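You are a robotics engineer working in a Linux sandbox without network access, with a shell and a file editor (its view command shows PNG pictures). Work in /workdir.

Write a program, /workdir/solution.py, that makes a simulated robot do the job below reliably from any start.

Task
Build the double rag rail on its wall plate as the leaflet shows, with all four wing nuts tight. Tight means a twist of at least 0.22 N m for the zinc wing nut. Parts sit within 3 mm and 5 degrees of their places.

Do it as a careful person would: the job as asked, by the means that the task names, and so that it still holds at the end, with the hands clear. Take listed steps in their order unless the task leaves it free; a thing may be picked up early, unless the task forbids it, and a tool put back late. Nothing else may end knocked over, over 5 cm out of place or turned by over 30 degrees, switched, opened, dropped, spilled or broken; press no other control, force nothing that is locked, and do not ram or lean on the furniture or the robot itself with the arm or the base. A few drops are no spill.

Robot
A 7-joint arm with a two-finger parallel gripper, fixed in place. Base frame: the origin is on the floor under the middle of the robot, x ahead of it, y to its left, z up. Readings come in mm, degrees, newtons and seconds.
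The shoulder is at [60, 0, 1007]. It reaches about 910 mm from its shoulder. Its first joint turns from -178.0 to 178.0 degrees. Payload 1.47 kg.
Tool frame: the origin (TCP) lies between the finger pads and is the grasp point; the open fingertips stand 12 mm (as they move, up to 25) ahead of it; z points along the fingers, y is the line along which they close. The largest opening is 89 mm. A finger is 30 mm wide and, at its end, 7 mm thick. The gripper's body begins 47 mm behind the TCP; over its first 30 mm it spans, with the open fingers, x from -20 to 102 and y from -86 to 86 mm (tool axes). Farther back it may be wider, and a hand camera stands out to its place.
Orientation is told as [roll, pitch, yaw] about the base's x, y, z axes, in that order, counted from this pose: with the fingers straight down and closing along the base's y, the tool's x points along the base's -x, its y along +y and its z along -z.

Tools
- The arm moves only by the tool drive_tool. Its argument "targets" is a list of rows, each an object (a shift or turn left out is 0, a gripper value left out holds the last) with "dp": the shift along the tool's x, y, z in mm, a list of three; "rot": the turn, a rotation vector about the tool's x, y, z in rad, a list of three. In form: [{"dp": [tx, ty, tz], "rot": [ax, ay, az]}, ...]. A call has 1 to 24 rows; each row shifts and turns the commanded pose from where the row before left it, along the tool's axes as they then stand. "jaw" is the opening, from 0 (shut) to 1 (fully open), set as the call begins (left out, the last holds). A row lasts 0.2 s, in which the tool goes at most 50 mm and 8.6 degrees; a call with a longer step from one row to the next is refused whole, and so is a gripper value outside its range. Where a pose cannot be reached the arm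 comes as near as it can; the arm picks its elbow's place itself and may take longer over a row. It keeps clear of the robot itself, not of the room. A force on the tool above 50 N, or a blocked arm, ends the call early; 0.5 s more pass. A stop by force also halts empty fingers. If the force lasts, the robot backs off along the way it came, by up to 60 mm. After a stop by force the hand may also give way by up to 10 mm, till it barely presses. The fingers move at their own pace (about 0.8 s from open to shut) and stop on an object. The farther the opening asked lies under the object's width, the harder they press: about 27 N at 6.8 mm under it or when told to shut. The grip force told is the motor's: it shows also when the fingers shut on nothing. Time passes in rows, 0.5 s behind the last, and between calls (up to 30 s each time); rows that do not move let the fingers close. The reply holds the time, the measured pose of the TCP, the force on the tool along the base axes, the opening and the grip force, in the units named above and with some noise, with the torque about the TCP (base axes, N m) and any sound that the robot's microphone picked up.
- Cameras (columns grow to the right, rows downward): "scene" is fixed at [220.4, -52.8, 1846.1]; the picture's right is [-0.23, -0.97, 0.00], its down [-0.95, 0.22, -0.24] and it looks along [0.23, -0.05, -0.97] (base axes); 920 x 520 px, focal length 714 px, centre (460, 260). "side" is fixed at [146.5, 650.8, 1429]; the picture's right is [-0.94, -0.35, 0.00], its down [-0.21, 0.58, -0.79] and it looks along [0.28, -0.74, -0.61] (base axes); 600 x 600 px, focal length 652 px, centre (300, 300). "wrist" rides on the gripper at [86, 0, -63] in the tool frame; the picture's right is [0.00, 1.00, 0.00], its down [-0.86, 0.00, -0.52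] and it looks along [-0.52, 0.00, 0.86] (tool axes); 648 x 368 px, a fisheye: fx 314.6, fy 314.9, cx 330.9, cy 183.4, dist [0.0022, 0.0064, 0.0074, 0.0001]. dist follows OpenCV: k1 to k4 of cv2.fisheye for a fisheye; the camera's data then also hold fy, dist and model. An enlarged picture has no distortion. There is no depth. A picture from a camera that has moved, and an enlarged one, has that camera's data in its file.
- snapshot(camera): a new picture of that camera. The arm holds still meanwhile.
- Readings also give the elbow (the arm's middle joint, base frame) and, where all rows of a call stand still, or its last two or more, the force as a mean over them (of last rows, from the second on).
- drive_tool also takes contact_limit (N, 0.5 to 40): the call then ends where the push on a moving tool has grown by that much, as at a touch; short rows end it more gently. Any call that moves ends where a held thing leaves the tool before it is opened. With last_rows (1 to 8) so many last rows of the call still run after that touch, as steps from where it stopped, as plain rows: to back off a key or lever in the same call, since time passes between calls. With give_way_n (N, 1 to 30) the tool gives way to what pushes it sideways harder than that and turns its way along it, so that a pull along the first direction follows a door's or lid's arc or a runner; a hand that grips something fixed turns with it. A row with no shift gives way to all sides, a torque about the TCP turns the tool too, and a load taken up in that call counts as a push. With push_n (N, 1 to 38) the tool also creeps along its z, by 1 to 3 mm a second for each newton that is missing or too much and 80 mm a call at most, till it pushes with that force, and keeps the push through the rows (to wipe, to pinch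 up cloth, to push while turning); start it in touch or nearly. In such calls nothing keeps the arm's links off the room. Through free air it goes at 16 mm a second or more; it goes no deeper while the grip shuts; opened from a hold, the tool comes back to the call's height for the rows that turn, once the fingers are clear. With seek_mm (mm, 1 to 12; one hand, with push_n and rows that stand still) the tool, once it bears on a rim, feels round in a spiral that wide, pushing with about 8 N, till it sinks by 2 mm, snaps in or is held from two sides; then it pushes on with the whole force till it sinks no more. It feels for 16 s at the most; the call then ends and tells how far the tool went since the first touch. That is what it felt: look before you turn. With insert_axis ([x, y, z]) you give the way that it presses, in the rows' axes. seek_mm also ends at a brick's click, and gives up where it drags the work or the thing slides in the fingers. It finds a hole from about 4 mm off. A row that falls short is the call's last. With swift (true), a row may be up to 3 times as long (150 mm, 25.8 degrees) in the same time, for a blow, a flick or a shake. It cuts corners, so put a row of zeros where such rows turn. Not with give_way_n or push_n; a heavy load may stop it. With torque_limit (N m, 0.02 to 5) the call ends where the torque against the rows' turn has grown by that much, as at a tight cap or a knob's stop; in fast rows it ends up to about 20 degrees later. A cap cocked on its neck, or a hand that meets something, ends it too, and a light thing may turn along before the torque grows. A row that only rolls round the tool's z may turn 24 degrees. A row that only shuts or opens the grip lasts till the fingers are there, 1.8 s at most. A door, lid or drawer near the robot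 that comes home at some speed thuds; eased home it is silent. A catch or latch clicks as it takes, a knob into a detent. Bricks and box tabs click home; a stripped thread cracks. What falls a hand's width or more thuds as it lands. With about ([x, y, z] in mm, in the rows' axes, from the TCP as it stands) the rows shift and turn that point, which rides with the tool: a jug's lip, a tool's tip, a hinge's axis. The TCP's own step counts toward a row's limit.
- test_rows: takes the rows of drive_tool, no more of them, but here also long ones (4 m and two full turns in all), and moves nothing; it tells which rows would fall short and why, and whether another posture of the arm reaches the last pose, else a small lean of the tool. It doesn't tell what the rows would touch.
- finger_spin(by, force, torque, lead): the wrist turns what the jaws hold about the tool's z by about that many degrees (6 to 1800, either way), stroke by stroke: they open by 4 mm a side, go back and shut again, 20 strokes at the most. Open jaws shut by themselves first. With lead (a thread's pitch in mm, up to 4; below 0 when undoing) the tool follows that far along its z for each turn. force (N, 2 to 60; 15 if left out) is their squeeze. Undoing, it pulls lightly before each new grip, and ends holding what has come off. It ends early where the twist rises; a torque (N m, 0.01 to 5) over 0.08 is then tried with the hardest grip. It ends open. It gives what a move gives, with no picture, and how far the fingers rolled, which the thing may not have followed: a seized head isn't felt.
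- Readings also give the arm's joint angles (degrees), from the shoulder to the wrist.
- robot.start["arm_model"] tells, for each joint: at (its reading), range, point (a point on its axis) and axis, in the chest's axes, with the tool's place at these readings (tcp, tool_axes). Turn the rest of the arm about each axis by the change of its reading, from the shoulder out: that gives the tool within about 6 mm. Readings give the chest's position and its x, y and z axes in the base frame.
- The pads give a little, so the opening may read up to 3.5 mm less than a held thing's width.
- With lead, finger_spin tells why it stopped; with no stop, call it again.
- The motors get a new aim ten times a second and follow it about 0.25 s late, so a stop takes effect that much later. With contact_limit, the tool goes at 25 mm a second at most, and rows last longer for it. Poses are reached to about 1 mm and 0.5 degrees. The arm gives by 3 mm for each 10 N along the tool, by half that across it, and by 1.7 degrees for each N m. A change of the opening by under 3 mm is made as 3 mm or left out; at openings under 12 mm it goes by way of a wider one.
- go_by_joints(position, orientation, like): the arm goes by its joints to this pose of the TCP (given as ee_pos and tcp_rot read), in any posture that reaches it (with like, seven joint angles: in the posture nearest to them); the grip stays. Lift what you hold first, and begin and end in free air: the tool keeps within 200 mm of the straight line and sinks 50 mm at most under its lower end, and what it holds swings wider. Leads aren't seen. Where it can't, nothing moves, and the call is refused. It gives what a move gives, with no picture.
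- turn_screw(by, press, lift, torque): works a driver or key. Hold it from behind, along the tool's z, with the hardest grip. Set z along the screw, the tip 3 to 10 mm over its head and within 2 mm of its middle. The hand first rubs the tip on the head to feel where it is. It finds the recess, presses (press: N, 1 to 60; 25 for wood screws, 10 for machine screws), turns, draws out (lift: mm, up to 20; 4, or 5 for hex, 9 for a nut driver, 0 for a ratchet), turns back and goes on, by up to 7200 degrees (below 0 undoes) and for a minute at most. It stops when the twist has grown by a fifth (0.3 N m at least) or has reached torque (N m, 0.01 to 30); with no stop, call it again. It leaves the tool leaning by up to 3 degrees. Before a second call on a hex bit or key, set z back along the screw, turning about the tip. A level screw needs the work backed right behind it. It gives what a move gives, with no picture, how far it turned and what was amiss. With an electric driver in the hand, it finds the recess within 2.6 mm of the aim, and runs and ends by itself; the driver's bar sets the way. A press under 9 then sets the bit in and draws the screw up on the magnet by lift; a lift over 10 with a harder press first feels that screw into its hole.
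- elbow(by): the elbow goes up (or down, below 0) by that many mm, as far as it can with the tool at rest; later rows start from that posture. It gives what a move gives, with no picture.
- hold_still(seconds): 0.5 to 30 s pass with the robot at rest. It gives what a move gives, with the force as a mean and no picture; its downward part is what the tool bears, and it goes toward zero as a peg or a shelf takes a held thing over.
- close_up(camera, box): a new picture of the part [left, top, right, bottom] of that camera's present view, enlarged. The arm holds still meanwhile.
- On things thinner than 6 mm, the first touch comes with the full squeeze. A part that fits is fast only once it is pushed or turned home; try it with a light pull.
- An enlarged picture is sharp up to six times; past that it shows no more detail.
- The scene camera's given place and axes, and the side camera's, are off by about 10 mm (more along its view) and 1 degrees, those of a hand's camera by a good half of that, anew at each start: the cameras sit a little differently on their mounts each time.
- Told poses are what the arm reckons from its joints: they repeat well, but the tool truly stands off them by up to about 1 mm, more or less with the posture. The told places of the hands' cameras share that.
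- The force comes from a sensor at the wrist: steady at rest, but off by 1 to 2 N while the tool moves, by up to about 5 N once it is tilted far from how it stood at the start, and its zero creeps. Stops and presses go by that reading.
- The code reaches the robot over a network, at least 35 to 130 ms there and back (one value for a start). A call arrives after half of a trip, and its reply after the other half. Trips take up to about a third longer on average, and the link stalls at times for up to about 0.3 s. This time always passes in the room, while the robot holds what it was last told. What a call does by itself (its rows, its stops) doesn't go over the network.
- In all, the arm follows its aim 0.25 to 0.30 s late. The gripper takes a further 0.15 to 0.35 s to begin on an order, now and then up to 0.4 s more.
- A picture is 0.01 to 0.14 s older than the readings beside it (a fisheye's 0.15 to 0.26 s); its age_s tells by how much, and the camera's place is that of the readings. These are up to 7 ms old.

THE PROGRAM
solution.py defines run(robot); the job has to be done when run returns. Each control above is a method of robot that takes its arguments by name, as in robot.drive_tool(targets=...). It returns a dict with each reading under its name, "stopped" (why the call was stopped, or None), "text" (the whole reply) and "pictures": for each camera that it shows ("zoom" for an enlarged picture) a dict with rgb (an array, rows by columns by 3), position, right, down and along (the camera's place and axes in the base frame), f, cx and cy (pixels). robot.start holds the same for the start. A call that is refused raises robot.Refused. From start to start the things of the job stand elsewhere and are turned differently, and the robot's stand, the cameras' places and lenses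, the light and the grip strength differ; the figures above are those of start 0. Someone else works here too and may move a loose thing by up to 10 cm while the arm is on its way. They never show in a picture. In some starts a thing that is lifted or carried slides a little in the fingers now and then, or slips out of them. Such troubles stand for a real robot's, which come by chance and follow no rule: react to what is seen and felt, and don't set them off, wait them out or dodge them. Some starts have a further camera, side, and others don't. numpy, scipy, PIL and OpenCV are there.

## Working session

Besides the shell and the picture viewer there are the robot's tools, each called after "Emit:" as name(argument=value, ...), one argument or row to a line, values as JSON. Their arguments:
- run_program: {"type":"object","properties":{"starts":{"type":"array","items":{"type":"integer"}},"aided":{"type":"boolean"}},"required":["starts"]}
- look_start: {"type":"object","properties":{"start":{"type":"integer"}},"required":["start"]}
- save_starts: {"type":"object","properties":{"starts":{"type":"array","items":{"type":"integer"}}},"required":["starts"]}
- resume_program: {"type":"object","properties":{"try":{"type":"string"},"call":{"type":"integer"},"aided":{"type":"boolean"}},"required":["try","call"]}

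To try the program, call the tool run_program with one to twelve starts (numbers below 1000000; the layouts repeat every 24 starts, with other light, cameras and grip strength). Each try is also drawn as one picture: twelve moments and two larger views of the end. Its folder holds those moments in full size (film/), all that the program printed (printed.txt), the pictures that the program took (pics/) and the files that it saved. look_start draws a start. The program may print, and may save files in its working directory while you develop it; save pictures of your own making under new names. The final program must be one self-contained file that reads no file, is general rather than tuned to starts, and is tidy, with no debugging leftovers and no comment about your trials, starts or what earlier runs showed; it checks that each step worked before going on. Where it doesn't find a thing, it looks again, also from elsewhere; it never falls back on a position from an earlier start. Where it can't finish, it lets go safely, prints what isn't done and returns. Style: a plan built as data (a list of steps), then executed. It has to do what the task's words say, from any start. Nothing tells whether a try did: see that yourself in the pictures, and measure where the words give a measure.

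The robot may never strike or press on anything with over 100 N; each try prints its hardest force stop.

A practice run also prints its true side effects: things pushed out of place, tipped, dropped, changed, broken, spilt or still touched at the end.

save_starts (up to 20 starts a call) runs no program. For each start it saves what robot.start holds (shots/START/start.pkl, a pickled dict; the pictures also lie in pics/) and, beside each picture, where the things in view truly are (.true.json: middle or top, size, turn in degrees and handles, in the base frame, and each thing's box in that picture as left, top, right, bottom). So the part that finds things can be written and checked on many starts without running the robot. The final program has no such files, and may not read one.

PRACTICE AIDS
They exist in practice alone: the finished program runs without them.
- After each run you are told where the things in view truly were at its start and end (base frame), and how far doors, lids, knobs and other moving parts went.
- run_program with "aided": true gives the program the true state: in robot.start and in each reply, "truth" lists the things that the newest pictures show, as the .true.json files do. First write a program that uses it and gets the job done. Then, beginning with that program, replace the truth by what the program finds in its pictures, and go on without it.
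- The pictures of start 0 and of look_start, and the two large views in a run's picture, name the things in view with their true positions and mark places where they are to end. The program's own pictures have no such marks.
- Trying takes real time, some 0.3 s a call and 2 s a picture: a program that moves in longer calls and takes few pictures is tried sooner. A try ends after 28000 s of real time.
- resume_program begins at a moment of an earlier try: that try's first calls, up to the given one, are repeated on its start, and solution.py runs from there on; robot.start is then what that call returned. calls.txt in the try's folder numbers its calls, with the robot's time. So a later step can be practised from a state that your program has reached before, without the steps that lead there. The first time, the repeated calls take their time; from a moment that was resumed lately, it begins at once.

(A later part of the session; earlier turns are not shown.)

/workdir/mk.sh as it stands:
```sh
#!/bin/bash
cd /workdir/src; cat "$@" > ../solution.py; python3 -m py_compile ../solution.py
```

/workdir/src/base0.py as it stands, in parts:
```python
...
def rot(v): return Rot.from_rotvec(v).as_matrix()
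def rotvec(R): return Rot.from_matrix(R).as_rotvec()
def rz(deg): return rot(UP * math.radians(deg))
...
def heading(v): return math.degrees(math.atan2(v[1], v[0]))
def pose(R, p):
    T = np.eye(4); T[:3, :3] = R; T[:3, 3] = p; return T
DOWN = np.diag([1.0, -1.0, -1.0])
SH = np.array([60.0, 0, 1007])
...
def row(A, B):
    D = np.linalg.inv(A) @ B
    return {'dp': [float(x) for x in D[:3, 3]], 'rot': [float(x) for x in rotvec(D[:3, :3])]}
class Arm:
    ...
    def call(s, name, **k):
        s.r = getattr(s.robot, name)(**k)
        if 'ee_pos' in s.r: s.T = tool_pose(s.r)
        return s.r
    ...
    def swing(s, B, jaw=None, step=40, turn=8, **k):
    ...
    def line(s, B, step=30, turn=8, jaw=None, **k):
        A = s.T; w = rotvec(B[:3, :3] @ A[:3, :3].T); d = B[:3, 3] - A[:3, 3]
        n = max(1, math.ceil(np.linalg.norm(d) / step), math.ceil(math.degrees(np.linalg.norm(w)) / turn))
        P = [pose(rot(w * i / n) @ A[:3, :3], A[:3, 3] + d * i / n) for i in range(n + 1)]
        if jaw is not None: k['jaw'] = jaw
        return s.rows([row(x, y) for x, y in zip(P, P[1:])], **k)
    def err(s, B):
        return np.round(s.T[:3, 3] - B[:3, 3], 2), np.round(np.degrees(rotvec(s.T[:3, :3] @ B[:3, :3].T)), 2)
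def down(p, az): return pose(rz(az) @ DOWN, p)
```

View /workdir/tmp/a.png

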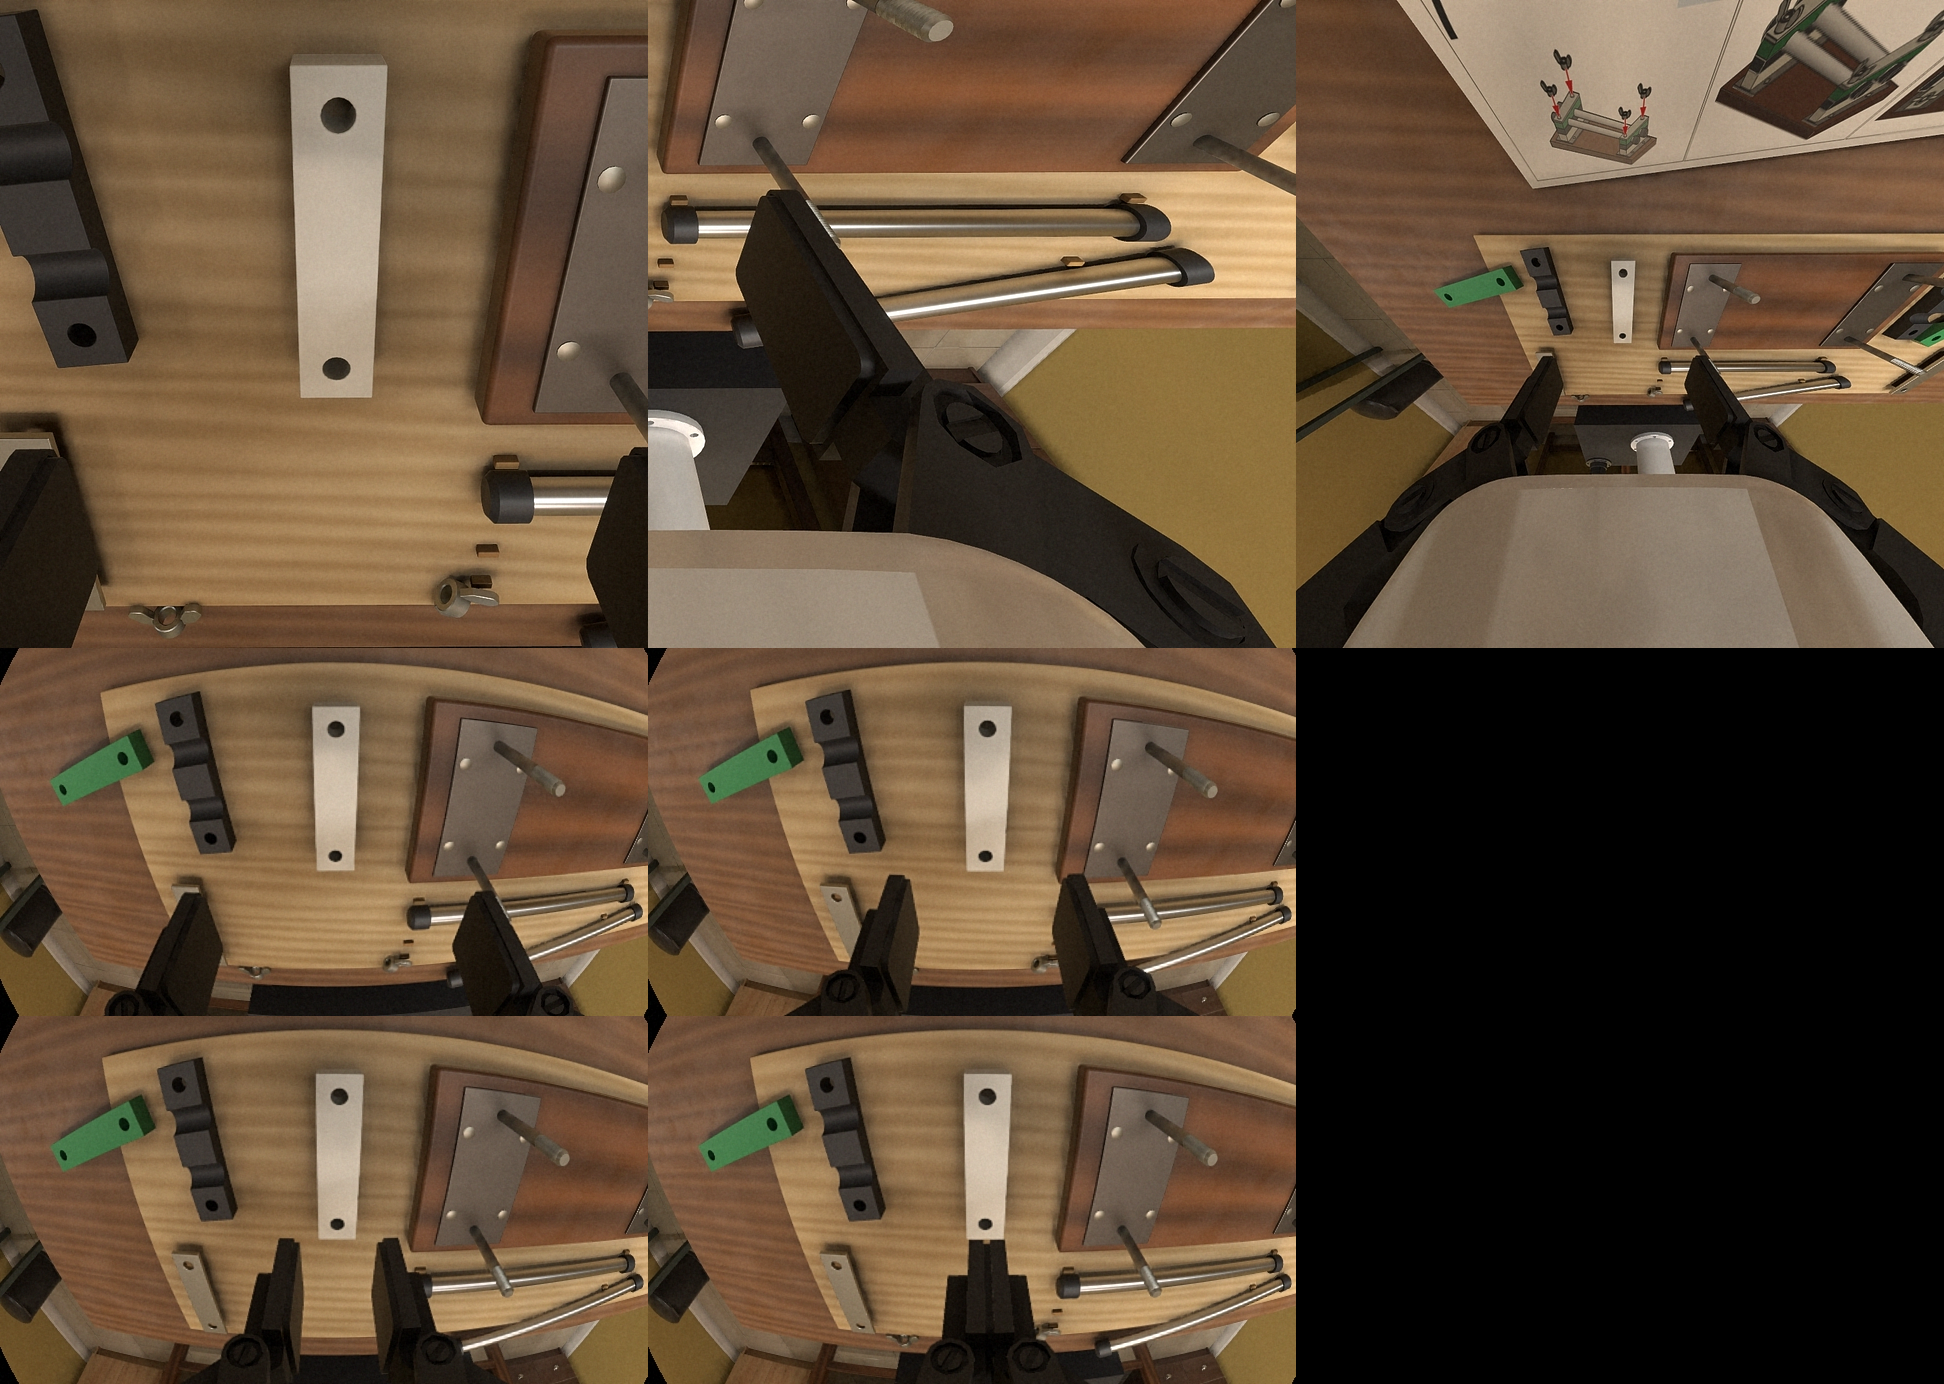

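```bash
cd /workdir/src && cat > e2.py <<'E'
def campose(p): return pose(np.array([p['right'], p['down'], p['along']]).T, p['position'])
def run(robot):
    A = Arm(robot)
    def rep(n, B): print(n, A.r['t'], *A.err(B), A.r['contact_force'], A.r['stopped'] or '')
    def cam(p):
        H = np.linalg.inv(A.T) @ campose(p); print('   cam in tool', H[:3, 3].round(2), np.degrees(rotvec(H[:3, :3])).round(2))
    cam(robot.start['pictures']['wrist'])
    B = down([515, 90, 880], 0); A.swing(B); rep('swing', B)
    for i in range(2): A.call('hold_still', seconds=0.5); rep('  hold', B)
    for i in range(4):
        A.line(B); rep('line', B)
        cam(robot.snapshot(camera='wrist')['pictures']['wrist'])
        A.call('hold_still', seconds=0.5); rep('  hold', B)
        cam(robot.snapshot(camera='wrist')['pictures']['wrist'])
    for i in range(4):
        A.call('drive_tool', targets=[{}]); rep('zero', B)
    for i in range(5):
        A.call('drive_tool', targets=[row(A.T, B), {}, {}]); rep('line+00', B)
        A.call('hold_still', seconds=0.5); rep('  hold', B)
    for i in range(5):
        A.call('drive_tool', targets=[row(A.T, B)], contact_limit=5); rep('line cl', B)
        A.call('hold_still', seconds=0.5); rep('  hold', B)
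    for i in range(6):
        A.call('drive_tool', targets=[{'dp': [0.3, 0, 0]}]); rep('x.3', B)
    for i in range(6):
        A.call('drive_tool', targets=[{'dp': [0, 0, 2]}]); rep('z2', B)
    for i in range(6):
        A.call('drive_tool', targets=[{'dp': [0, 0, 2]}], contact_limit=5); rep('z2cl', B)
    for i in range(4):
        A.call('drive_tool', targets=[{'dp': [0, 0, -2]}] * 4); rep('z-8', B)
E
../mk.sh base0.py e2.py
```

```text
(no output)
```

Emit:
run_program(
  starts=[0],
)

```text
start 0: the program ran to its end; ended at 58 s after 65 calls; force stops 0; side effects: none; picture: runs/005_start0/film.png
truly, at the start (base frame, mm): wall plate middle [510.0, -120.0, 791.0], turned -90.0 degrees; spacer block middle [515.0, 90.0, 759.0], turned -90.0 degrees; lower saddle middle [526.0, 182.0, 756.0], turned -85.0 degrees; upper clamp middle [537.0, 274.0, 753.0], turned -165.0 degrees; steel strap middle [378.0, 215.0, 760.0], turned -90.0 degrees; rail bar middle [398.0, -120.0, 760.0], turned -90.0 degrees; spacer block middle [515.0, -454.0, 759.0], turned -90.0 degrees; lower saddle middle [515.0, -330.0, 756.0], turned -90.0 degrees; upper clamp middle [501.0, -392.0, 756.0], turned -113.0 degrees; steel strap middle [378.0, -455.0, 760.0], turned -90.0 degrees; rail bar middle [318.0, -184.0, 758.0], turned -73.0 degrees; zinc wing nut middle [299.0, 177.0, 750.0], turned 93.0 degrees; zinc wing nut middle [321.0, 27.0, 757.0], turned -35.0 degrees; zinc wing nut middle [571.0, -506.0, 748.0], turned -58.0 degrees; zinc wing nut middle [498.0, -512.0, 748.0], turned 7.0 degrees
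truly, at the end (base frame, mm): wall plate middle [510.0, -120.0, 791.0], turned -90.0 degrees; spacer block middle [515.0, 90.0, 759.0], turned -90.0 degrees; lower saddle middle [526.0, 182.0, 756.0], turned -85.0 degrees; upper clamp middle [537.0, 274.0, 753.0], turned -165.0 degrees; steel strap middle [378.0, 215.0, 760.0], turned -90.0 degrees; rail bar middle [398.0, -120.0, 760.0], turned -90.0 degrees; spacer block middle [515.0, -454.0, 759.0], turned -90.0 degrees; lower saddle middle [515.0, -330.0, 756.0], turned -90.0 degrees; upper clamp middle [501.0, -392.0, 756.0], turned -113.0 degrees; steel strap middle [378.0, -455.0, 760.0], turned -90.0 degrees; rail bar middle [318.0, -184.0, 758.0], turned -73.0 degrees; zinc wing nut middle [299.0, 177.0, 750.0], turned 93.0 degrees; zinc wing nut middle [321.0, 27.0, 757.0], turned -35.0 degrees; zinc wing nut middle [571.0, -506.0, 748.0], turned -58.0 degrees; zinc wing nut middle [498.0, -512.0, 748.0], turned 7.0 degrees; rag rail leaflet middle [750.0, -21.0, 873.0], turned -84.0 degrees
-0.1  0.3  0.1] [-0.3, 0.5, 0.0] 
  hold 22.7 [-0.3 -0.1  0.3] [-0.1  0.3  0.1] [-0.2, 0.6, 0.0] 
line+00 23.9 [ 0.7 -0.1  0.4] [-0.2 -0.2  0.1] [0.0, 0.2, -0.1] 
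  hold 24.9 [ 0.7 -0.1  0.4] [-0.2 -0.2  0.1] [0.1, 0.2, 0.0] 
line+00 26.1 [-0.1 -0.1 -0.5] [ 0.3 -0.4 -0.4] [-0.1, 0.5, 0.1] 
  hold 27.1 [-0.1 -0.1 -0.5] [ 0.3 -0.4 -0.4] [-0.1, 0.4, -0.1] 
line+00 28.3 [-0.4 -0.2  0.3] [-0.1  0.2  0.1] [0.1, 0.5, -0.3] 
  hold 29.4 [-0.5 -0.2  0.2] [-0.1  0.3  0.1] [0.0, 0.4, -0.5] 
line cl 30.1 [-0.1  1.   0.1] [-0.1  0.3  0.1] [0.0, 0.7, -0.4] 
  hold 31.2 [0.8 0.4 0. ] [-0.1  0.2  0. ] [0.0, 0.5, -0.3] 
line cl 32.0 [-0.4  0.1  0.5] [-0.2 -0.3  0.1] [0.3, 0.6, -0.4] 
  hold 33.0 [-0.8 -0.1  0.2] [-0.2 -0.2 -0. ] [0.0, 0.3, -0.3] 
line cl 33.8 [ 0.5  0.5 -1. ] [0.4 0.2 0.1] [-0.3, -0.2, -0.2] 
  hold 34.8 [ 0.6  0.3 -0.3] [ 0.4  0.1 -0. ] [-0.3, 0.0, 0.2] 
line cl 35.6 [-0.5 -0.1 -0.1] [-0.2 -0.2 -0. ] [-0.3, 0.5, -0.2] 
  hold 36.7 [-0.6  0.  -0.1] [-0.2 -0.2 -0. ] [-0.4, 0.6, -0.3] 
line cl 37.5 [ 0.5 -0.3 -0.3] [-0.1  0.3  0. ] [-0.2, 0.6, -0.5] 
  hold 38.5 [ 0.7 -0.3 -0.1] [-0.1  0.3  0. ] [-0.2, 0.6, -0.3] 
x.3 39.3 [ 0.7 -0.2 -0.1] [-0.1  0.3  0. ] [-0.1, 0.7, -0.4] 
x.3 40.1 [ 0.7 -0.2 -0.1] [-0.1  0.3  0. ] [-0.2, 0.7, -0.5] 
x.3 40.8 [ 0.7 -0.2 -0.1] [-0.1  0.3  0. ] [-0.3, 0.6, -0.5] 
x.3 41.6 [ 1.6 -0.2 -0.3] [-0.1  0.3  0. ] [-0.3, 0.5, -0.4] 
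x.3 42.4 [ 1.5 -0.2 -0.2] [-0.1  0.3  0. ] [-0.3, 0.5, -0.4] 
x.3 43.2 [ 1.5 -0.2 -0.2] [-0.1  0.3  0. ] [-0.3, 0.4, -0.4] 
z2 44.0 [ 2.1  0.  -1.5] [-0.1  0.3  0. ] [0.3, 0.4, -0.2] 
z2 44.7 [ 1.8 -0.4 -3.9] [-0.1  0.3  0. ] [0.2, 0.1, 0.0] 
z2 45.5 [ 2.  -0.3 -6. ] [-0.1  0.3  0. ] [0.0, 0.0, 0.0] 
z2 46.3 [ 2.  -0.4 -7.8] [-0.1  0.3  0. ] [-0.3, 0.5, 0.1] 
z2 47.1 [  1.8  -0.3 -10. ] [-0.1  0.3  0. ] [-0.2, 0.3, 0.0] 
z2 47.9 [  1.7  -0.3 -12. ] [-0.1  0.3  0. ] [0.3, 0.3, -0.1] 
z2cl 48.6 [  1.8   0.5 -13.9] [-0.1  0.2  0.1] [0.0, 1.0, -0.1] 
z2cl 49.4 [  2.1   0.  -16.1] [-0.1  0.3  0. ] [-0.3, 0.5, 0.1] 
z2cl 50.2 [  2.4   0.  -18.2] [-0.1  0.3  0. ] [0.2, -0.1, -0.1] 
z2cl 51.0 [  2.3   0.2 -20. ] [-0.1  0.3  0. ] [0.0, 0.1, -0.3] 
z2cl 51.8 [  2.5   0.  -21.9] [-0.1  0.2  0. ] [0.4, 0.3, -0.2] 
z2cl 52.5 [  2.2   0.2 -23.5] [-0.1  0.3  0. ] [-0.1, 0.5, -0.2] 
z-8 53.9 [  2.3   0.1 -15.7] [-0.1  0.3  0. ] [0.3, 0.1, 0.0] 
z-8 55.3 [ 2.1  0.3 -7.4] [-0.1  0.2  0. ] [-0.3, 0.1, -0.2] 
z-8 56.7 [2.2 0.2 0.2] [-0.1  0.3  0. ] [-0.2, 0.4, -0.5] 
z-8 58.0 [2.4 0.1 8.5] [-0.1  0.2  0. ] [0.3, 0.3, -0.1]
```

```bash
cd /workdir/runs; cat $(ls -d */ | tail -1)printed.txt
```

```text
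   cam in tool [ 86.91   0.25 -62.75] [-24.5  -24.46  87.5 ]
swing 5.2 [ 0.2 -0.5  0.3] [-0.3 -0.2  0.2] [0.0, 0.6, -0.5] 
  hold 6.3 [0.1 0.  0.4] [-0.2 -0.2  0.1] [-0.3, 0.4, -0.2] 
  hold 7.3 [0.1 0.  0.4] [-0.2 -0.2  0.1] [-0.4, 0.3, 0.0] 
line 8.1 [ 0.  -0.1 -1. ] [0.4 0.2 0.1] [0.3, 0.3, 0.4] 
   cam in tool [ 85.58  -0.59 -63.3 ] [-24.36 -24.29  87.58]
  hold 9.2 [ 0.1 -0.1 -0.8] [0.4 0.1 0.1] [0.1, 0.2, 0.5] 
   cam in tool [ 85.59  -0.59 -63.05] [-24.42 -24.36  87.59]
line 10.0 [-1.   0.3  0.3] [-0.1  0.2  0. ] [-0.3, 0.2, 0.3] 
   cam in tool [ 85.68  -0.39 -63.2 ] [-24.41 -24.35  87.53]
  hold 11.1 [-1.   0.2  0.2] [-0.1  0.3  0.1] [-0.3, 0.2, 0.2] 
   cam in tool [ 85.57  -0.34 -63.25] [-24.33 -24.31  87.62]
line 12.0 [ 0.8 -0.2  0.4] [-0.2 -0.2 -0.4] [0.1, 0.1, 0.1] 
   cam in tool [ 85.52  -0.58 -63.  ] [-24.38 -24.29  87.62]
  hold 13.1 [ 0.8 -0.2  0.3] [-0.2 -0.2 -0.4] [0.0, 0.0, 0.0] 
   cam in tool [ 85.52  -0.58 -63.1 ] [-24.38 -24.3   87.63]
line 13.9 [-0.3  0.2  0.4] [-0.2 -0.2  0.1] [0.2, 0.4, 0.0] 
   cam in tool [ 85.72  -0.33 -63.  ] [-24.34 -24.28  87.62]
  hold 15.0 [-0.3  0.2  0.3] [-0.2 -0.2  0.1] [0.1, 0.3, 0.0] 
   cam in tool [ 85.72  -0.33 -63.1 ] [-24.34 -24.29  87.63]
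zero 15.9 [-0.3  0.2  0.3] [-0.2 -0.2  0.1] [0.1, 0.3, 0.1] 
zero 16.7 [-0.3  0.2  0.3] [-0.2 -0.2  0.1] [0.1, 0.3, 0.2] 
zero 17.4 [-0.3  0.2  0.3] [-0.2 -0.2  0.1] [0.3, 0.4, -0.1] 
zero 18.2 [-0.3  0.2  0.3] [-0.2 -0.2  0.1] [0.1, 0.3, 0.0] 
line+00 19.4 [-0.2 -0.1 -0.6] [0.4 0.1 0.1] [-0.1, 0.5, 0.1] 
  hold 20.4 [-0.2 -0.1 -0.6] [0.4 0.1 0.1] [-0.1, 0.3, 0.0] 
line+00 21.6 [-0.3 -0.1  0.2] [-0.1  0.3  0.1] [-0.3, 0.5, 0.0] 
  hold 22.7 [-0.3 -0.1  0.3] [-0.1  0.3  0.1] [-0.2, 0.6, 0.0] 
line+00 23.9 [ 0.7 -0.1  0.4] [-0.2 -0.2  0.1] [0.0, 0.2, -0.1] 
  hold 24.9 [ 0.7 -0.1  0.4] [-0.2 -0.2  0.1] [0.1, 0.2, 0.0] 
line+00 26.1 [-0.1 -0.1 -0.5] [ 0.3 -0.4 -0.4] [-0.1, 0.5, 0.1] 
  hold 27.1 [-0.1 -0.1 -0.5] [ 0.3 -0.4 -0.4] [-0.1, 0.4, -0.1] 
line+00 28.3 [-0.4 -0.2  0.3] [-0.1  0.2  0.1] [0.1, 0.5, -0.3] 
  hold 29.4 [-0.5 -0.2  0.2] [-0.1  0.3  0.1] [0.0, 0.4, -0.5] 
line cl 30.1 [-0.1  1.   0.1] [-0.1  0.3  0.1] [0.0, 0.7, -0.4] 
  hold 31.2 [0.8 0.4 0. ] [-0.1  0.2  0. ] [0.0, 0.5, -0.3] 
line cl 32.0 [-0.4  0.1  0.5] [-0.2 -0.3  0.1] [0.3, 0.6, -0.4] 
  hold 33.0 [-0.8 -0.1  0.2] [-0.2 -0.2 -0. ] [0.0, 0.3, -0.3] 
line cl 33.8 [ 0.5  0.5 -1. ] [0.4 0.2 0.1] [-0.3, -0.2, -0.2] 
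  hold 34.8 [ 0.6  0.3 -0.3] [ 0.4  0.1 -0. ] [-0.3, 0.0, 0.2] 
line cl 35.6 [-0.5 -0.1 -0.1] [-0.2 -0.2 -0. ] [-0.3, 0.5, -0.2] 
  hold 36.7 [-0.6  0.  -0.1] [-0.2 -0.2 -0. ] [-0.4, 0.6, -0.3] 
line cl 37.5 [ 0.5 -0.3 -0.3] [-0.1  0.3  0. ] [-0.2, 0.6, -0.5] 
  hold 38.5 [ 0.7 -0.3 -0.1] [-0.1  0.3  0. ] [-0.2, 0.6, -0.3] 
x.3 39.3 [ 0.7 -0.2 -0.1] [-0.1  0.3  0. ] [-0.1, 0.7, -0.4] 
x.3 40.1 [ 0.7 -0.2 -0.1] [-0.1  0.3  0. ] [-0.2, 0.7, -0.5] 
x.3 40.8 [ 0.7 -0.2 -0.1] [-0.1  0.3  0. ] [-0.3, 0.6, -0.5] 
x.3 41.6 [ 1.6 -0.2 -0.3] [-0.1  0.3  0. ] [-0.3, 0.5, -0.4] 
x.3 42.4 [ 1.5 -0.2 -0.2] [-0.1  0.3  0. ] [-0.3, 0.5, -0.4] 
x.3 43.2 [ 1.5 -0.2 -0.2] [-0.1  0.3  0. ] [-0.3, 0.4, -0.4] 
z2 44.0 [ 2.1  0.  -1.5] [-0.1  0.3  0. ] [0.3, 0.4, -0.2] 
z2 44.7 [ 1.8 -0.4 -3.9] [-0.1  0.3  0. ] [0.2, 0.1, 0.0] 
z2 45.5 [ 2.  -0.3 -6. ] [-0.1  0.3  0. ] [0.0, 0.0, 0.0] 
z2 46.3 [ 2.  -0.4 -7.8] [-0.1  0.3  0. ] [-0.3, 0.5, 0.1] 
z2 47.1 [  1.8  -0.3 -10. ] [-0.1  0.3  0. ] [-0.2, 0.3, 0.0] 
z2 47.9 [  1.7  -0.3 -12. ] [-0.1  0.3  0. ] [0.3, 0.3, -0.1] 
z2cl 48.6 [  1.8   0.5 -13.9] [-0.1  0.2  0.1] [0.0, 1.0, -0.1] 
z2cl 49.4 [  2.1   0.  -16.1] [-0.1  0.3  0. ] [-0.3, 0.5, 0.1] 
z2cl 50.2 [  2.4   0.  -18.2] [-0.1  0.3  0. ] [0.2, -0.1, -0.1] 
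z2cl 51.0 [  2.3   0.2 -20. ] [-0.1  0.3  0. ] [0.0, 0.1, -0.3] 
z2cl 51.8 [  2.5   0.  -21.9] [-0.1  0.2  0. ] [0.4, 0.3, -0.2] 
z2cl 52.5 [  2.2   0.2 -23.5] [-0.1  0.3  0. ] [-0.1, 0.5, -0.2] 
z-8 53.9 [  2.3   0.1 -15.7] [-0.1  0.3  0. ] [0.3, 0.1, 0.0] 
z-8 55.3 [ 2.1  0.3 -7.4] [-0.1  0.2  0. ] [-0.3, 0.1, -0.2] 
z-8 56.7 [2.2 0.2 0.2] [-0.1  0.3  0. ] [-0.2, 0.4, -0.5] 
z-8 58.0 [2.4 0.1 8.5] [-0.1  0.2  0. ] [0.3, 0.3, -0.1] 
```

```bash
cd /workdir/src && cat > cam0.py <<'E'
def campose(p): return pose(np.array([p['right'], p['down'], p['along']]).T, p['position'])
def fisheye_px(lens, a, b):
    r = math.hypot(a, b); t = math.atan(r); k = lens['dist']
    s = t * (1 + k[0] * t**2 + k[1] * t**4 + k[2] * t**6 + k[3] * t**8) / max(r, 1e-9)
    return lens['cx'] + lens['f'] * a * s, lens['cy'] + lens['fy'] * b * s
class Eye:
    def __init__(s, A):
        s.A = A; s.lens = A.robot.start['pictures']['wrist']
        s.mount = np.linalg.inv(A.T) @ campose(s.lens); s.log = []
    def look(s, pts, pad, tag=''):
        C = s.A.T @ s.mount
        q = (np.atleast_2d(pts) - C[:3, 3]) @ C[:3, :3]
        t = q[:, :2] / q[:, 2:]; m = (pad / q[:, 2:])
        lo, hi = (t - m).min(0), (t + m).max(0)
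        (a, b), h = (lo + hi) / 2, max((hi - lo).max() / 2, 0.17)
        H, W = s.lens['rgb'].shape[:2]
        y = fisheye_px(s.lens, a, b)[1]
        box = [max(0, fisheye_px(s.lens, a - h, b)[0]), min(max(0, y - 4), H - 8), min(W, fisheye_px(s.lens, a + h, b)[0]), max(8, min(H, y + 4))]
        p = s.A.robot.close_up(camera='wrist', box=[int(round(x)) for x in box])['pictures']['zoom']
        s.log.append(dict(tag=tag, tool=s.A.T.copy(), joints=s.A.r['joint angles'], width=s.A.r['gripper_width'], want=(a, b, h), **p))
        return p
    def aim(s, point, dist, az, lean=0.0, off=0.0):
        """tool pose: camera az, tool leaning about its y; point seen off deg from optical axis"""
        R = rz(az) @ DOWN @ rot([0, math.radians(lean), 0])
        ray = s.mount[:3, :3] @ np.array([0, math.sin(math.radians(off)), math.cos(math.radians(off))])
        return pose(R, np.asarray(point) - R @ (s.mount[:3, 3] + ray * dist))
    def dump(s):
        import pickle
        pickle.dump(dict(log=s.log, mount=s.mount), open('log.pkl', 'wb'))
E
cat > e3.py <<'E'
def run(robot):
    A = Arm(robot); E = Eye(A)
    def go(B):
        r = A.swing(B); A.call('drive_tool', targets=[{}])
        print(B[:3, 3].round(), *A.err(B), A.r['joint angles'], r['stopped'])
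    for u in (-330, 0, 330):
        P = np.array([450, -120 + u, 750.]); go(E.aim(P, 450, 0, 31)); E.look(P, 245, 'survey')
    print([t for t in robot.snapshot(camera='scene').get('truth', []) if 'rail' not in t['name'][:4] and t['size'][0] > 150])
    P = np.array([510, -10, 790.])
    for az, lean in ((0, 0), (0, 30), (90, 0), (90, 30), (150, 0), (-90, 30), (-90, 0), (-150, 10)):
        go(E.aim(P, 215, az, lean)); E.look(P, 75, 'plate')
    P = np.array([510, -120, 790.])
    for az, lean in ((0, 20), (-90, 10)):
        go(E.aim(P, 300, az, lean)); E.look(P, 175, 'plateall')
    for tag, P, rad, dist in (('spacer', [515, 90, 759], 68, 200), ('saddle', [526, 182, 756], 68, 200), ('clamp', [501, -392, 756], 68, 200), ('strap', [378, 215, 760], 68, 200), ('cap', [398, 10, 760], 35, 190), ('cap2', [398, -250, 760], 35, 200), ('nut', [498, -512, 748], 26, 150), ('nut2', [321, 27, 757], 26, 170)):
        for az, lean in ((0, 25), (70, -5), (-100, -5)):
            go(E.aim(P, dist + (15 if lean < 0 else 0), az + heading(np.array(P) - SH), lean)); E.look(P, rad, tag)
    E.dump()
E
../mk.sh base0.py cam0.py e3.py; grep -h -o '{"name": "rag rail leaflet[^}]*}' ../shots/*/pics/*.true.json | head
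```

```text
(no output)
```

Emit:
run_program(
  starts=[0],
  aided=true,
)

```text
start 0: the program ran to its end; ended at 161 s after 113 calls; force stops 0; side effects: none; picture: runs/006_start0/film.png
truly, at the start (base frame, mm): wall plate middle [510.0, -120.0, 791.0], turned -90.0 degrees; spacer block middle [515.0, 90.0, 759.0], turned -90.0 degrees; lower saddle middle [526.0, 182.0, 756.0], turned -85.0 degrees; upper clamp middle [537.0, 274.0, 753.0], turned -165.0 degrees; steel strap middle [378.0, 215.0, 760.0], turned -90.0 degrees; rail bar middle [398.0, -120.0, 760.0], turned -90.0 degrees; spacer block middle [515.0, -454.0, 759.0], turned -90.0 degrees; lower saddle middle [515.0, -330.0, 756.0], turned -90.0 degrees; upper clamp middle [501.0, -392.0, 756.0], turned -113.0 degrees; steel strap middle [378.0, -455.0, 760.0], turned -90.0 degrees; rail bar middle [318.0, -184.0, 758.0], turned -73.0 degrees; zinc wing nut middle [299.0, 177.0, 750.0], turned 93.0 degrees; zinc wing nut middle [321.0, 27.0, 757.0], turned -35.0 degrees; zinc wing nut middle [571.0, -506.0, 748.0], turned -58.0 degrees; zinc wing nut middle [498.0, -512.0, 748.0], turned 7.0 degrees
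truly, at the end (base frame, mm): wall plate middle [505.0, -94.0, 791.0], turned -89.0 degrees; spacer block middle [515.0, 90.0, 759.0], turned -90.0 degrees; lower saddle middle [526.0, 182.0, 756.0], turned -85.0 degrees; upper clamp middle [537.0, 274.0, 753.0], turned -165.0 degrees; steel strap middle [378.0, 215.0, 760.0], turned -90.0 degrees; rail bar middle [398.0, -120.0, 760.0], turned -90.0 degrees; spacer block middle [515.0, -454.0, 759.0], turned -90.0 degrees; lower saddle middle [515.0, -330.0, 756.0], turned -90.0 degrees; upper clamp middle [501.0, -392.0, 756.0], turned -113.0 degrees; steel strap middle [378.0, -455.0, 760.0], turned -90.0 degrees; rail bar middle [317.0, -184.0, 758.0], turned -74.0 degrees; zinc wing nut middle [299.0, 177.0, 750.0], turned 93.0 degrees; zinc wing nut middle [321.0, 28.0, 757.0], turned -35.0 degrees; zinc wing nut middle [571.0, -506.0, 748.0], turned -59.0 degrees; zinc wing nut middle [498.0, -512.0, 748.0], turned 7.0 degrees; rail board middle [450.0, -120.0, 749.0], turned -90.0 degrees
, 7.4, 7.4, -5.3] None
[520. 125. 877.] [-0.48 -0.11  0.15] [-0.05 -0.3   0.14] [1.5, 9.2, 16.0, 121.3, -9.0, 52.1, -58.3] None
[516.  55. 877.] [ 0.57  0.75 -0.15] [0.29 0.3  0.04] [3.0, 4.8, 1.9, 127.1, 7.0, 48.2, 89.0] None
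[497. 171. 861.] [-0.66 -0.47 -0.5 ] [-0.17 -0.07 -0.12] [10.9, -0.9, 10.5, 148.7, -0.7, 7.2, 0.8] None
[525. 217. 874.] [ 0.52 -0.75 -0.25] [-0.1  -0.1  -0.02] [8.6, 16.6, 19.4, 112.5, -12.4, 54.7, -56.4] None
[533. 148. 874.] [0.92 0.4  0.25] [ 0.12 -0.08  0.06] [15.4, 11.2, 0.1, 119.4, 6.7, 49.1, 89.7] None
[ 478. -371.  861.] [ 0.23 -0.25  0.4 ] [0.27 0.16 0.08] [-27.4, 13.8, -13.3, 129.2, 11.2, 12.8, -8.5] None
[ 532. -375.  874.] [-0.67  0.59  0.25] [-0.3  -0.28 -0.03] [-33.8, 31.6, -3.9, 88.8, -2.9, 61.4, -64.1] None
[ 474. -414.  874.] [ 0.25 -0.42 -0.55] [-0.    0.    0.03] [-21.0, 30.7, -31.3, 95.7, 23.8, 59.4, 80.4] None
[353. 198. 865.] [-0.12  0.05  0.2 ] [-0.26  0.06 -0.05] [33.7, -25.5, 0.7, 170.6, 0.0, 10.1, 0.3] None
[369. 249. 878.] [-0.69  0.78  0.45] [ 0.1   0.02 -0.06] [46.2, -5.1, -5.1, 137.9, -6.3, 49.7, -58.8] None
[393. 183. 878.] [-0.36 -0.54 -0.15] [-0.04  0.09  0.25] [27.1, -9.9, -0.6, 143.5, 6.7, 46.5, 87.5] None
[366.   9. 855.] [ 0.07  0.05 -0.06] [ 0.09 -0.1  -0.15] [9.9, -37.5, -18.9, 178.8, -31.6, 14.0, 19.8] None
[407.  38. 870.] [-0.18 -0.2  -0.58] [ 0.03  0.09 -0.  ] [45.4, -16.3, -36.8, 147.2, -18.5, 49.9, -49.3] None
[394. -19. 870.] [ 0.62  0.5  -0.18] [-0.13 -0.18  0.09] [13.7, -19.1, -19.7, 152.7, -2.0, 44.9, 94.6] None
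[ 374. -232.  865.] [ 0.38 -1.14 -0.6 ] [0.19 0.11 0.13] [-2.5, -19.7, -42.7, 160.7, -44.7, 12.7, 32.0] None
[ 427. -230.  878.] [-0.92  1.01 -0.45] [ 0.06 -0.08 -0.11] [38.0, 3.4, -68.6, 130.7, -1.6, 50.2, -63.0] None
[ 373. -274.  878.] [ 0.66 -0.17  0.55] [-0.21  0.08 -0.02] [20.7, -7.1, -63.4, 136.3, -2.2, 46.5, 95.5] None
[ 475. -484.  804.] [-0.11  0.07 -1.2 ] [ 0.25 -0.14 -0.12] [-23.3, 36.3, -25.7, 108.7, 43.7, 16.8, -31.4] None
[ 503. -510.  826.] [-0.03  0.33  0.97] [0.15 0.16 0.34] [-34.9, 54.3, -22.5, 61.6, 14.3, 68.9, -75.1] None
[ 493. -515.  826.] [ 0.16  0.21 -0.53] [-0.31 -0.07 -0.17] [-26.1, 57.0, -43.8, 67.3, 43.5, 70.2, 78.7] None
[287.  24. 832.] [ 50.21 -25.79  -0.18] [  4.88   2.93 -16.47] [14.7, -41.6, -35.7, 181.2, -53.3, 19.8, 42.1] None
[325.  44. 851.] [0.15 0.4  0.44] [-0.15  0.24  0.38] [57.0, -39.0, -46.8, 161.3, -38.4, 57.6, -34.2] None
[320.  10. 851.] [-0.04 -0.09  0.04] [ 0.09 -0.21 -0.02] [18.8, -35.7, -23.3, 167.5, -11.5, 46.0, 101.7] None
```

```bash
cd /workdir/runs/006_start0; head -18 printed.txt | cut -c1-400; cat > /workdir/tmp/sheet.py <<'E'
import cv2, numpy as np
def sheet(ims, cols, size=None, out='/workdir/tmp/a.png'):
    ims=[cv2.resize(i,(size,int(size*i.shape[0]/i.shape[1])),interpolation=cv2.INTER_AREA) if size else i for i in ims]
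    h=max(i.shape[0] for i in ims); w=max(i.shape[1] for i in ims)
    rows=(len(ims)+cols-1)//cols
    W=np.zeros((rows*h,cols*w,3),np.uint8)
    for k,i in enumerate(ims): W[k//cols*h:k//cols*h+i.shape[0],k%cols*w:k%cols*w+i.shape[1]]=i
    cv2.imwrite(out,W[:,:,::-1])
E
python3 -c "
import sys,pickle; sys.path.insert(0,'/workdir/tmp')
from sheet import *
L=pickle.load(open('log.pkl','rb'))['log']
for l in L[:6]+L[-4:]: print(l['tag'], np.round(l['want'],3), np.round([(324-l['cx'])/l['f'],(324-l['cy'])/l['f'],324/l['f']],3), l['rgb'].shape)
sheet([l['rgb'] for l in L[:3]],3)
sheet([l['rgb'] for l in L[3:13]+L[25:27]],4,420,'/workdir/tmp/b.png')
sheet([l['rgb'] for l in L[-6:]],3,480,'/workdir/tmp/c.png')
"
```

```text
[ 410. -449. 1101.] [-0.36 -0.16  0.38] [ 0.09 -0.3   0.05] [-54.3, 4.8, -8.2, 97.0, 31.0, 66.0, -72.2] None
[ 410. -119. 1101.] [ 0.04 -0.46 -0.92] [-0.17  0.3  -0.  ] [-22.6, -43.7, -2.0, 142.5, 13.3, 53.5, -29.7] None
[ 410.  211. 1101.] [-0.36  0.34  1.28] [ 0.09  0.3  -0.15] [-11.4, -44.7, 37.9, 134.6, 16.5, 54.4, 18.3] None
[{'name': 'wall plate', 'centre': [510.0, -120.0, 791.0], 'size': [310.0, 135.0, 85.0], 'yaw': -90.0, 'tilt': 0, 'foot_top_z': [749.0, 834.0]}]
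[535. -10. 911.] [2.09 0.3  0.55] [-0.2 -0.3  0.2] [-31.6, 5.4, 31.3, 121.0, -3.8, 54.2, 1.5] None
[471. -10. 907.] [ 0.42 -0.2  -0.34] [ 0.17 -0.1  -0.1 ] [-18.3, -21.4, 22.3, 160.2, 30.8, 11.1, -24.0] None
[510.  15. 911.] [-0.8  -0.01  0.45] [ 0.3 -0.  -0.1] [-19.0, -0.1, 20.7, 126.7, 0.4, 53.5, -88.3] None
[510. -49. 907.] [0.8  0.02 0.16] [-0.3   0.17  0.2 ] [-30.2, 8.0, 11.7, 119.7, 29.0, 65.9, -123.8] None
[488.   2. 911.] [0.41 0.54 0.25] [ 0.21 -0.24 -0.1 ] [-20.1, -4.2, 20.1, 131.1, 2.1, 52.7, -151.2] None
[510.  29. 907.] [-0.2   0.08 -0.24] [0.1  0.09 0.15] [-12.1, 7.8, 29.9, 120.9, -35.4, 67.0, 126.1] None
[510. -35. 911.] [-0.2   0.11  0.55] [-0.1 -0.1 -0.1] [-25.4, 0.3, 21.0, 126.3, -0.3, 53.4, 86.0] None
[507. -12. 913.] [ 0.08  0.05 -0.99] [-0.05  0.09 -0.1 ] [-19.2, 6.3, 20.6, 117.7, -7.7, 65.5, 155.4] None
[ 508. -120.  996.] [-0.2  -0.46  0.77] [-0.   0.1  0. ] [-20.9, -15.0, 3.7, 134.2, 10.0, 42.2, -23.5] None
[ 510. -154.  993.] [ 0.84  0.01 -0.91] [0.1  0.1  0.08] [-29.4, -1.5, 14.6, 115.5, -10.2, 63.9, 79.5] None
[485.  84. 864.] [-0.22 -0.37  0.1 ] [-0.2   0.06 -0.17] [-1.1, -8.0, 13.8, 155.5, 7.4, 7.4, -5.3] None
[520. 125. 877.] [-0.48 -0.11  0.15] [-0.05 -0.3   0.14] [1.5, 9.2, 16.0, 121.3, -9.0, 52.1, -58.3] None
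[516.  55. 877.] [ 0.57  0.75 -0.15] [0.29 0.3  0.04] [3.0, 4.8, 1.9, 127.1, 7.0, 48.2, 89.0] None
[497. 171. 861.] [-0.66 -0.47 -0.5 ] [-0.17 -0.07 -0.12] [10.9, -0.9, 10.5, 148.7, -0.7, 7.2, 0.8] None
survey [0.001 0.003 0.544] [0.001 0.007 0.544] (648, 648, 3)
survey [-0.003 -0.004  0.546] [-0.004 -0.001  0.544] (648, 648, 3)
survey [ 0.002 -0.005  0.543] [ 0.003 -0.001  0.542] (648, 648, 3)
plate [-0.001  0.01   0.346] [-0.001  0.014  0.345] (648, 648, 3)
plate [0.    0.003 0.349] [0.001 0.007 0.35 ] (648, 648, 3)
plate [0.004 0.002 0.348] [0.004 0.007 0.347] (648, 648, 3)
nut [0.002 0.001 0.17 ] [0.002 0.007 0.168] (648, 648, 3)
nut2 [-0.109  0.284  0.17 ] [-0.109  0.287  0.172] (648, 648, 3)
nut2 [ 0.001 -0.001  0.17 ] [0.    0.004 0.17 ] (648, 648, 3)
nut2 [ 0.002 -0.001  0.17 ] [0.    0.004 0.17 ] (648, 648, 3)
```

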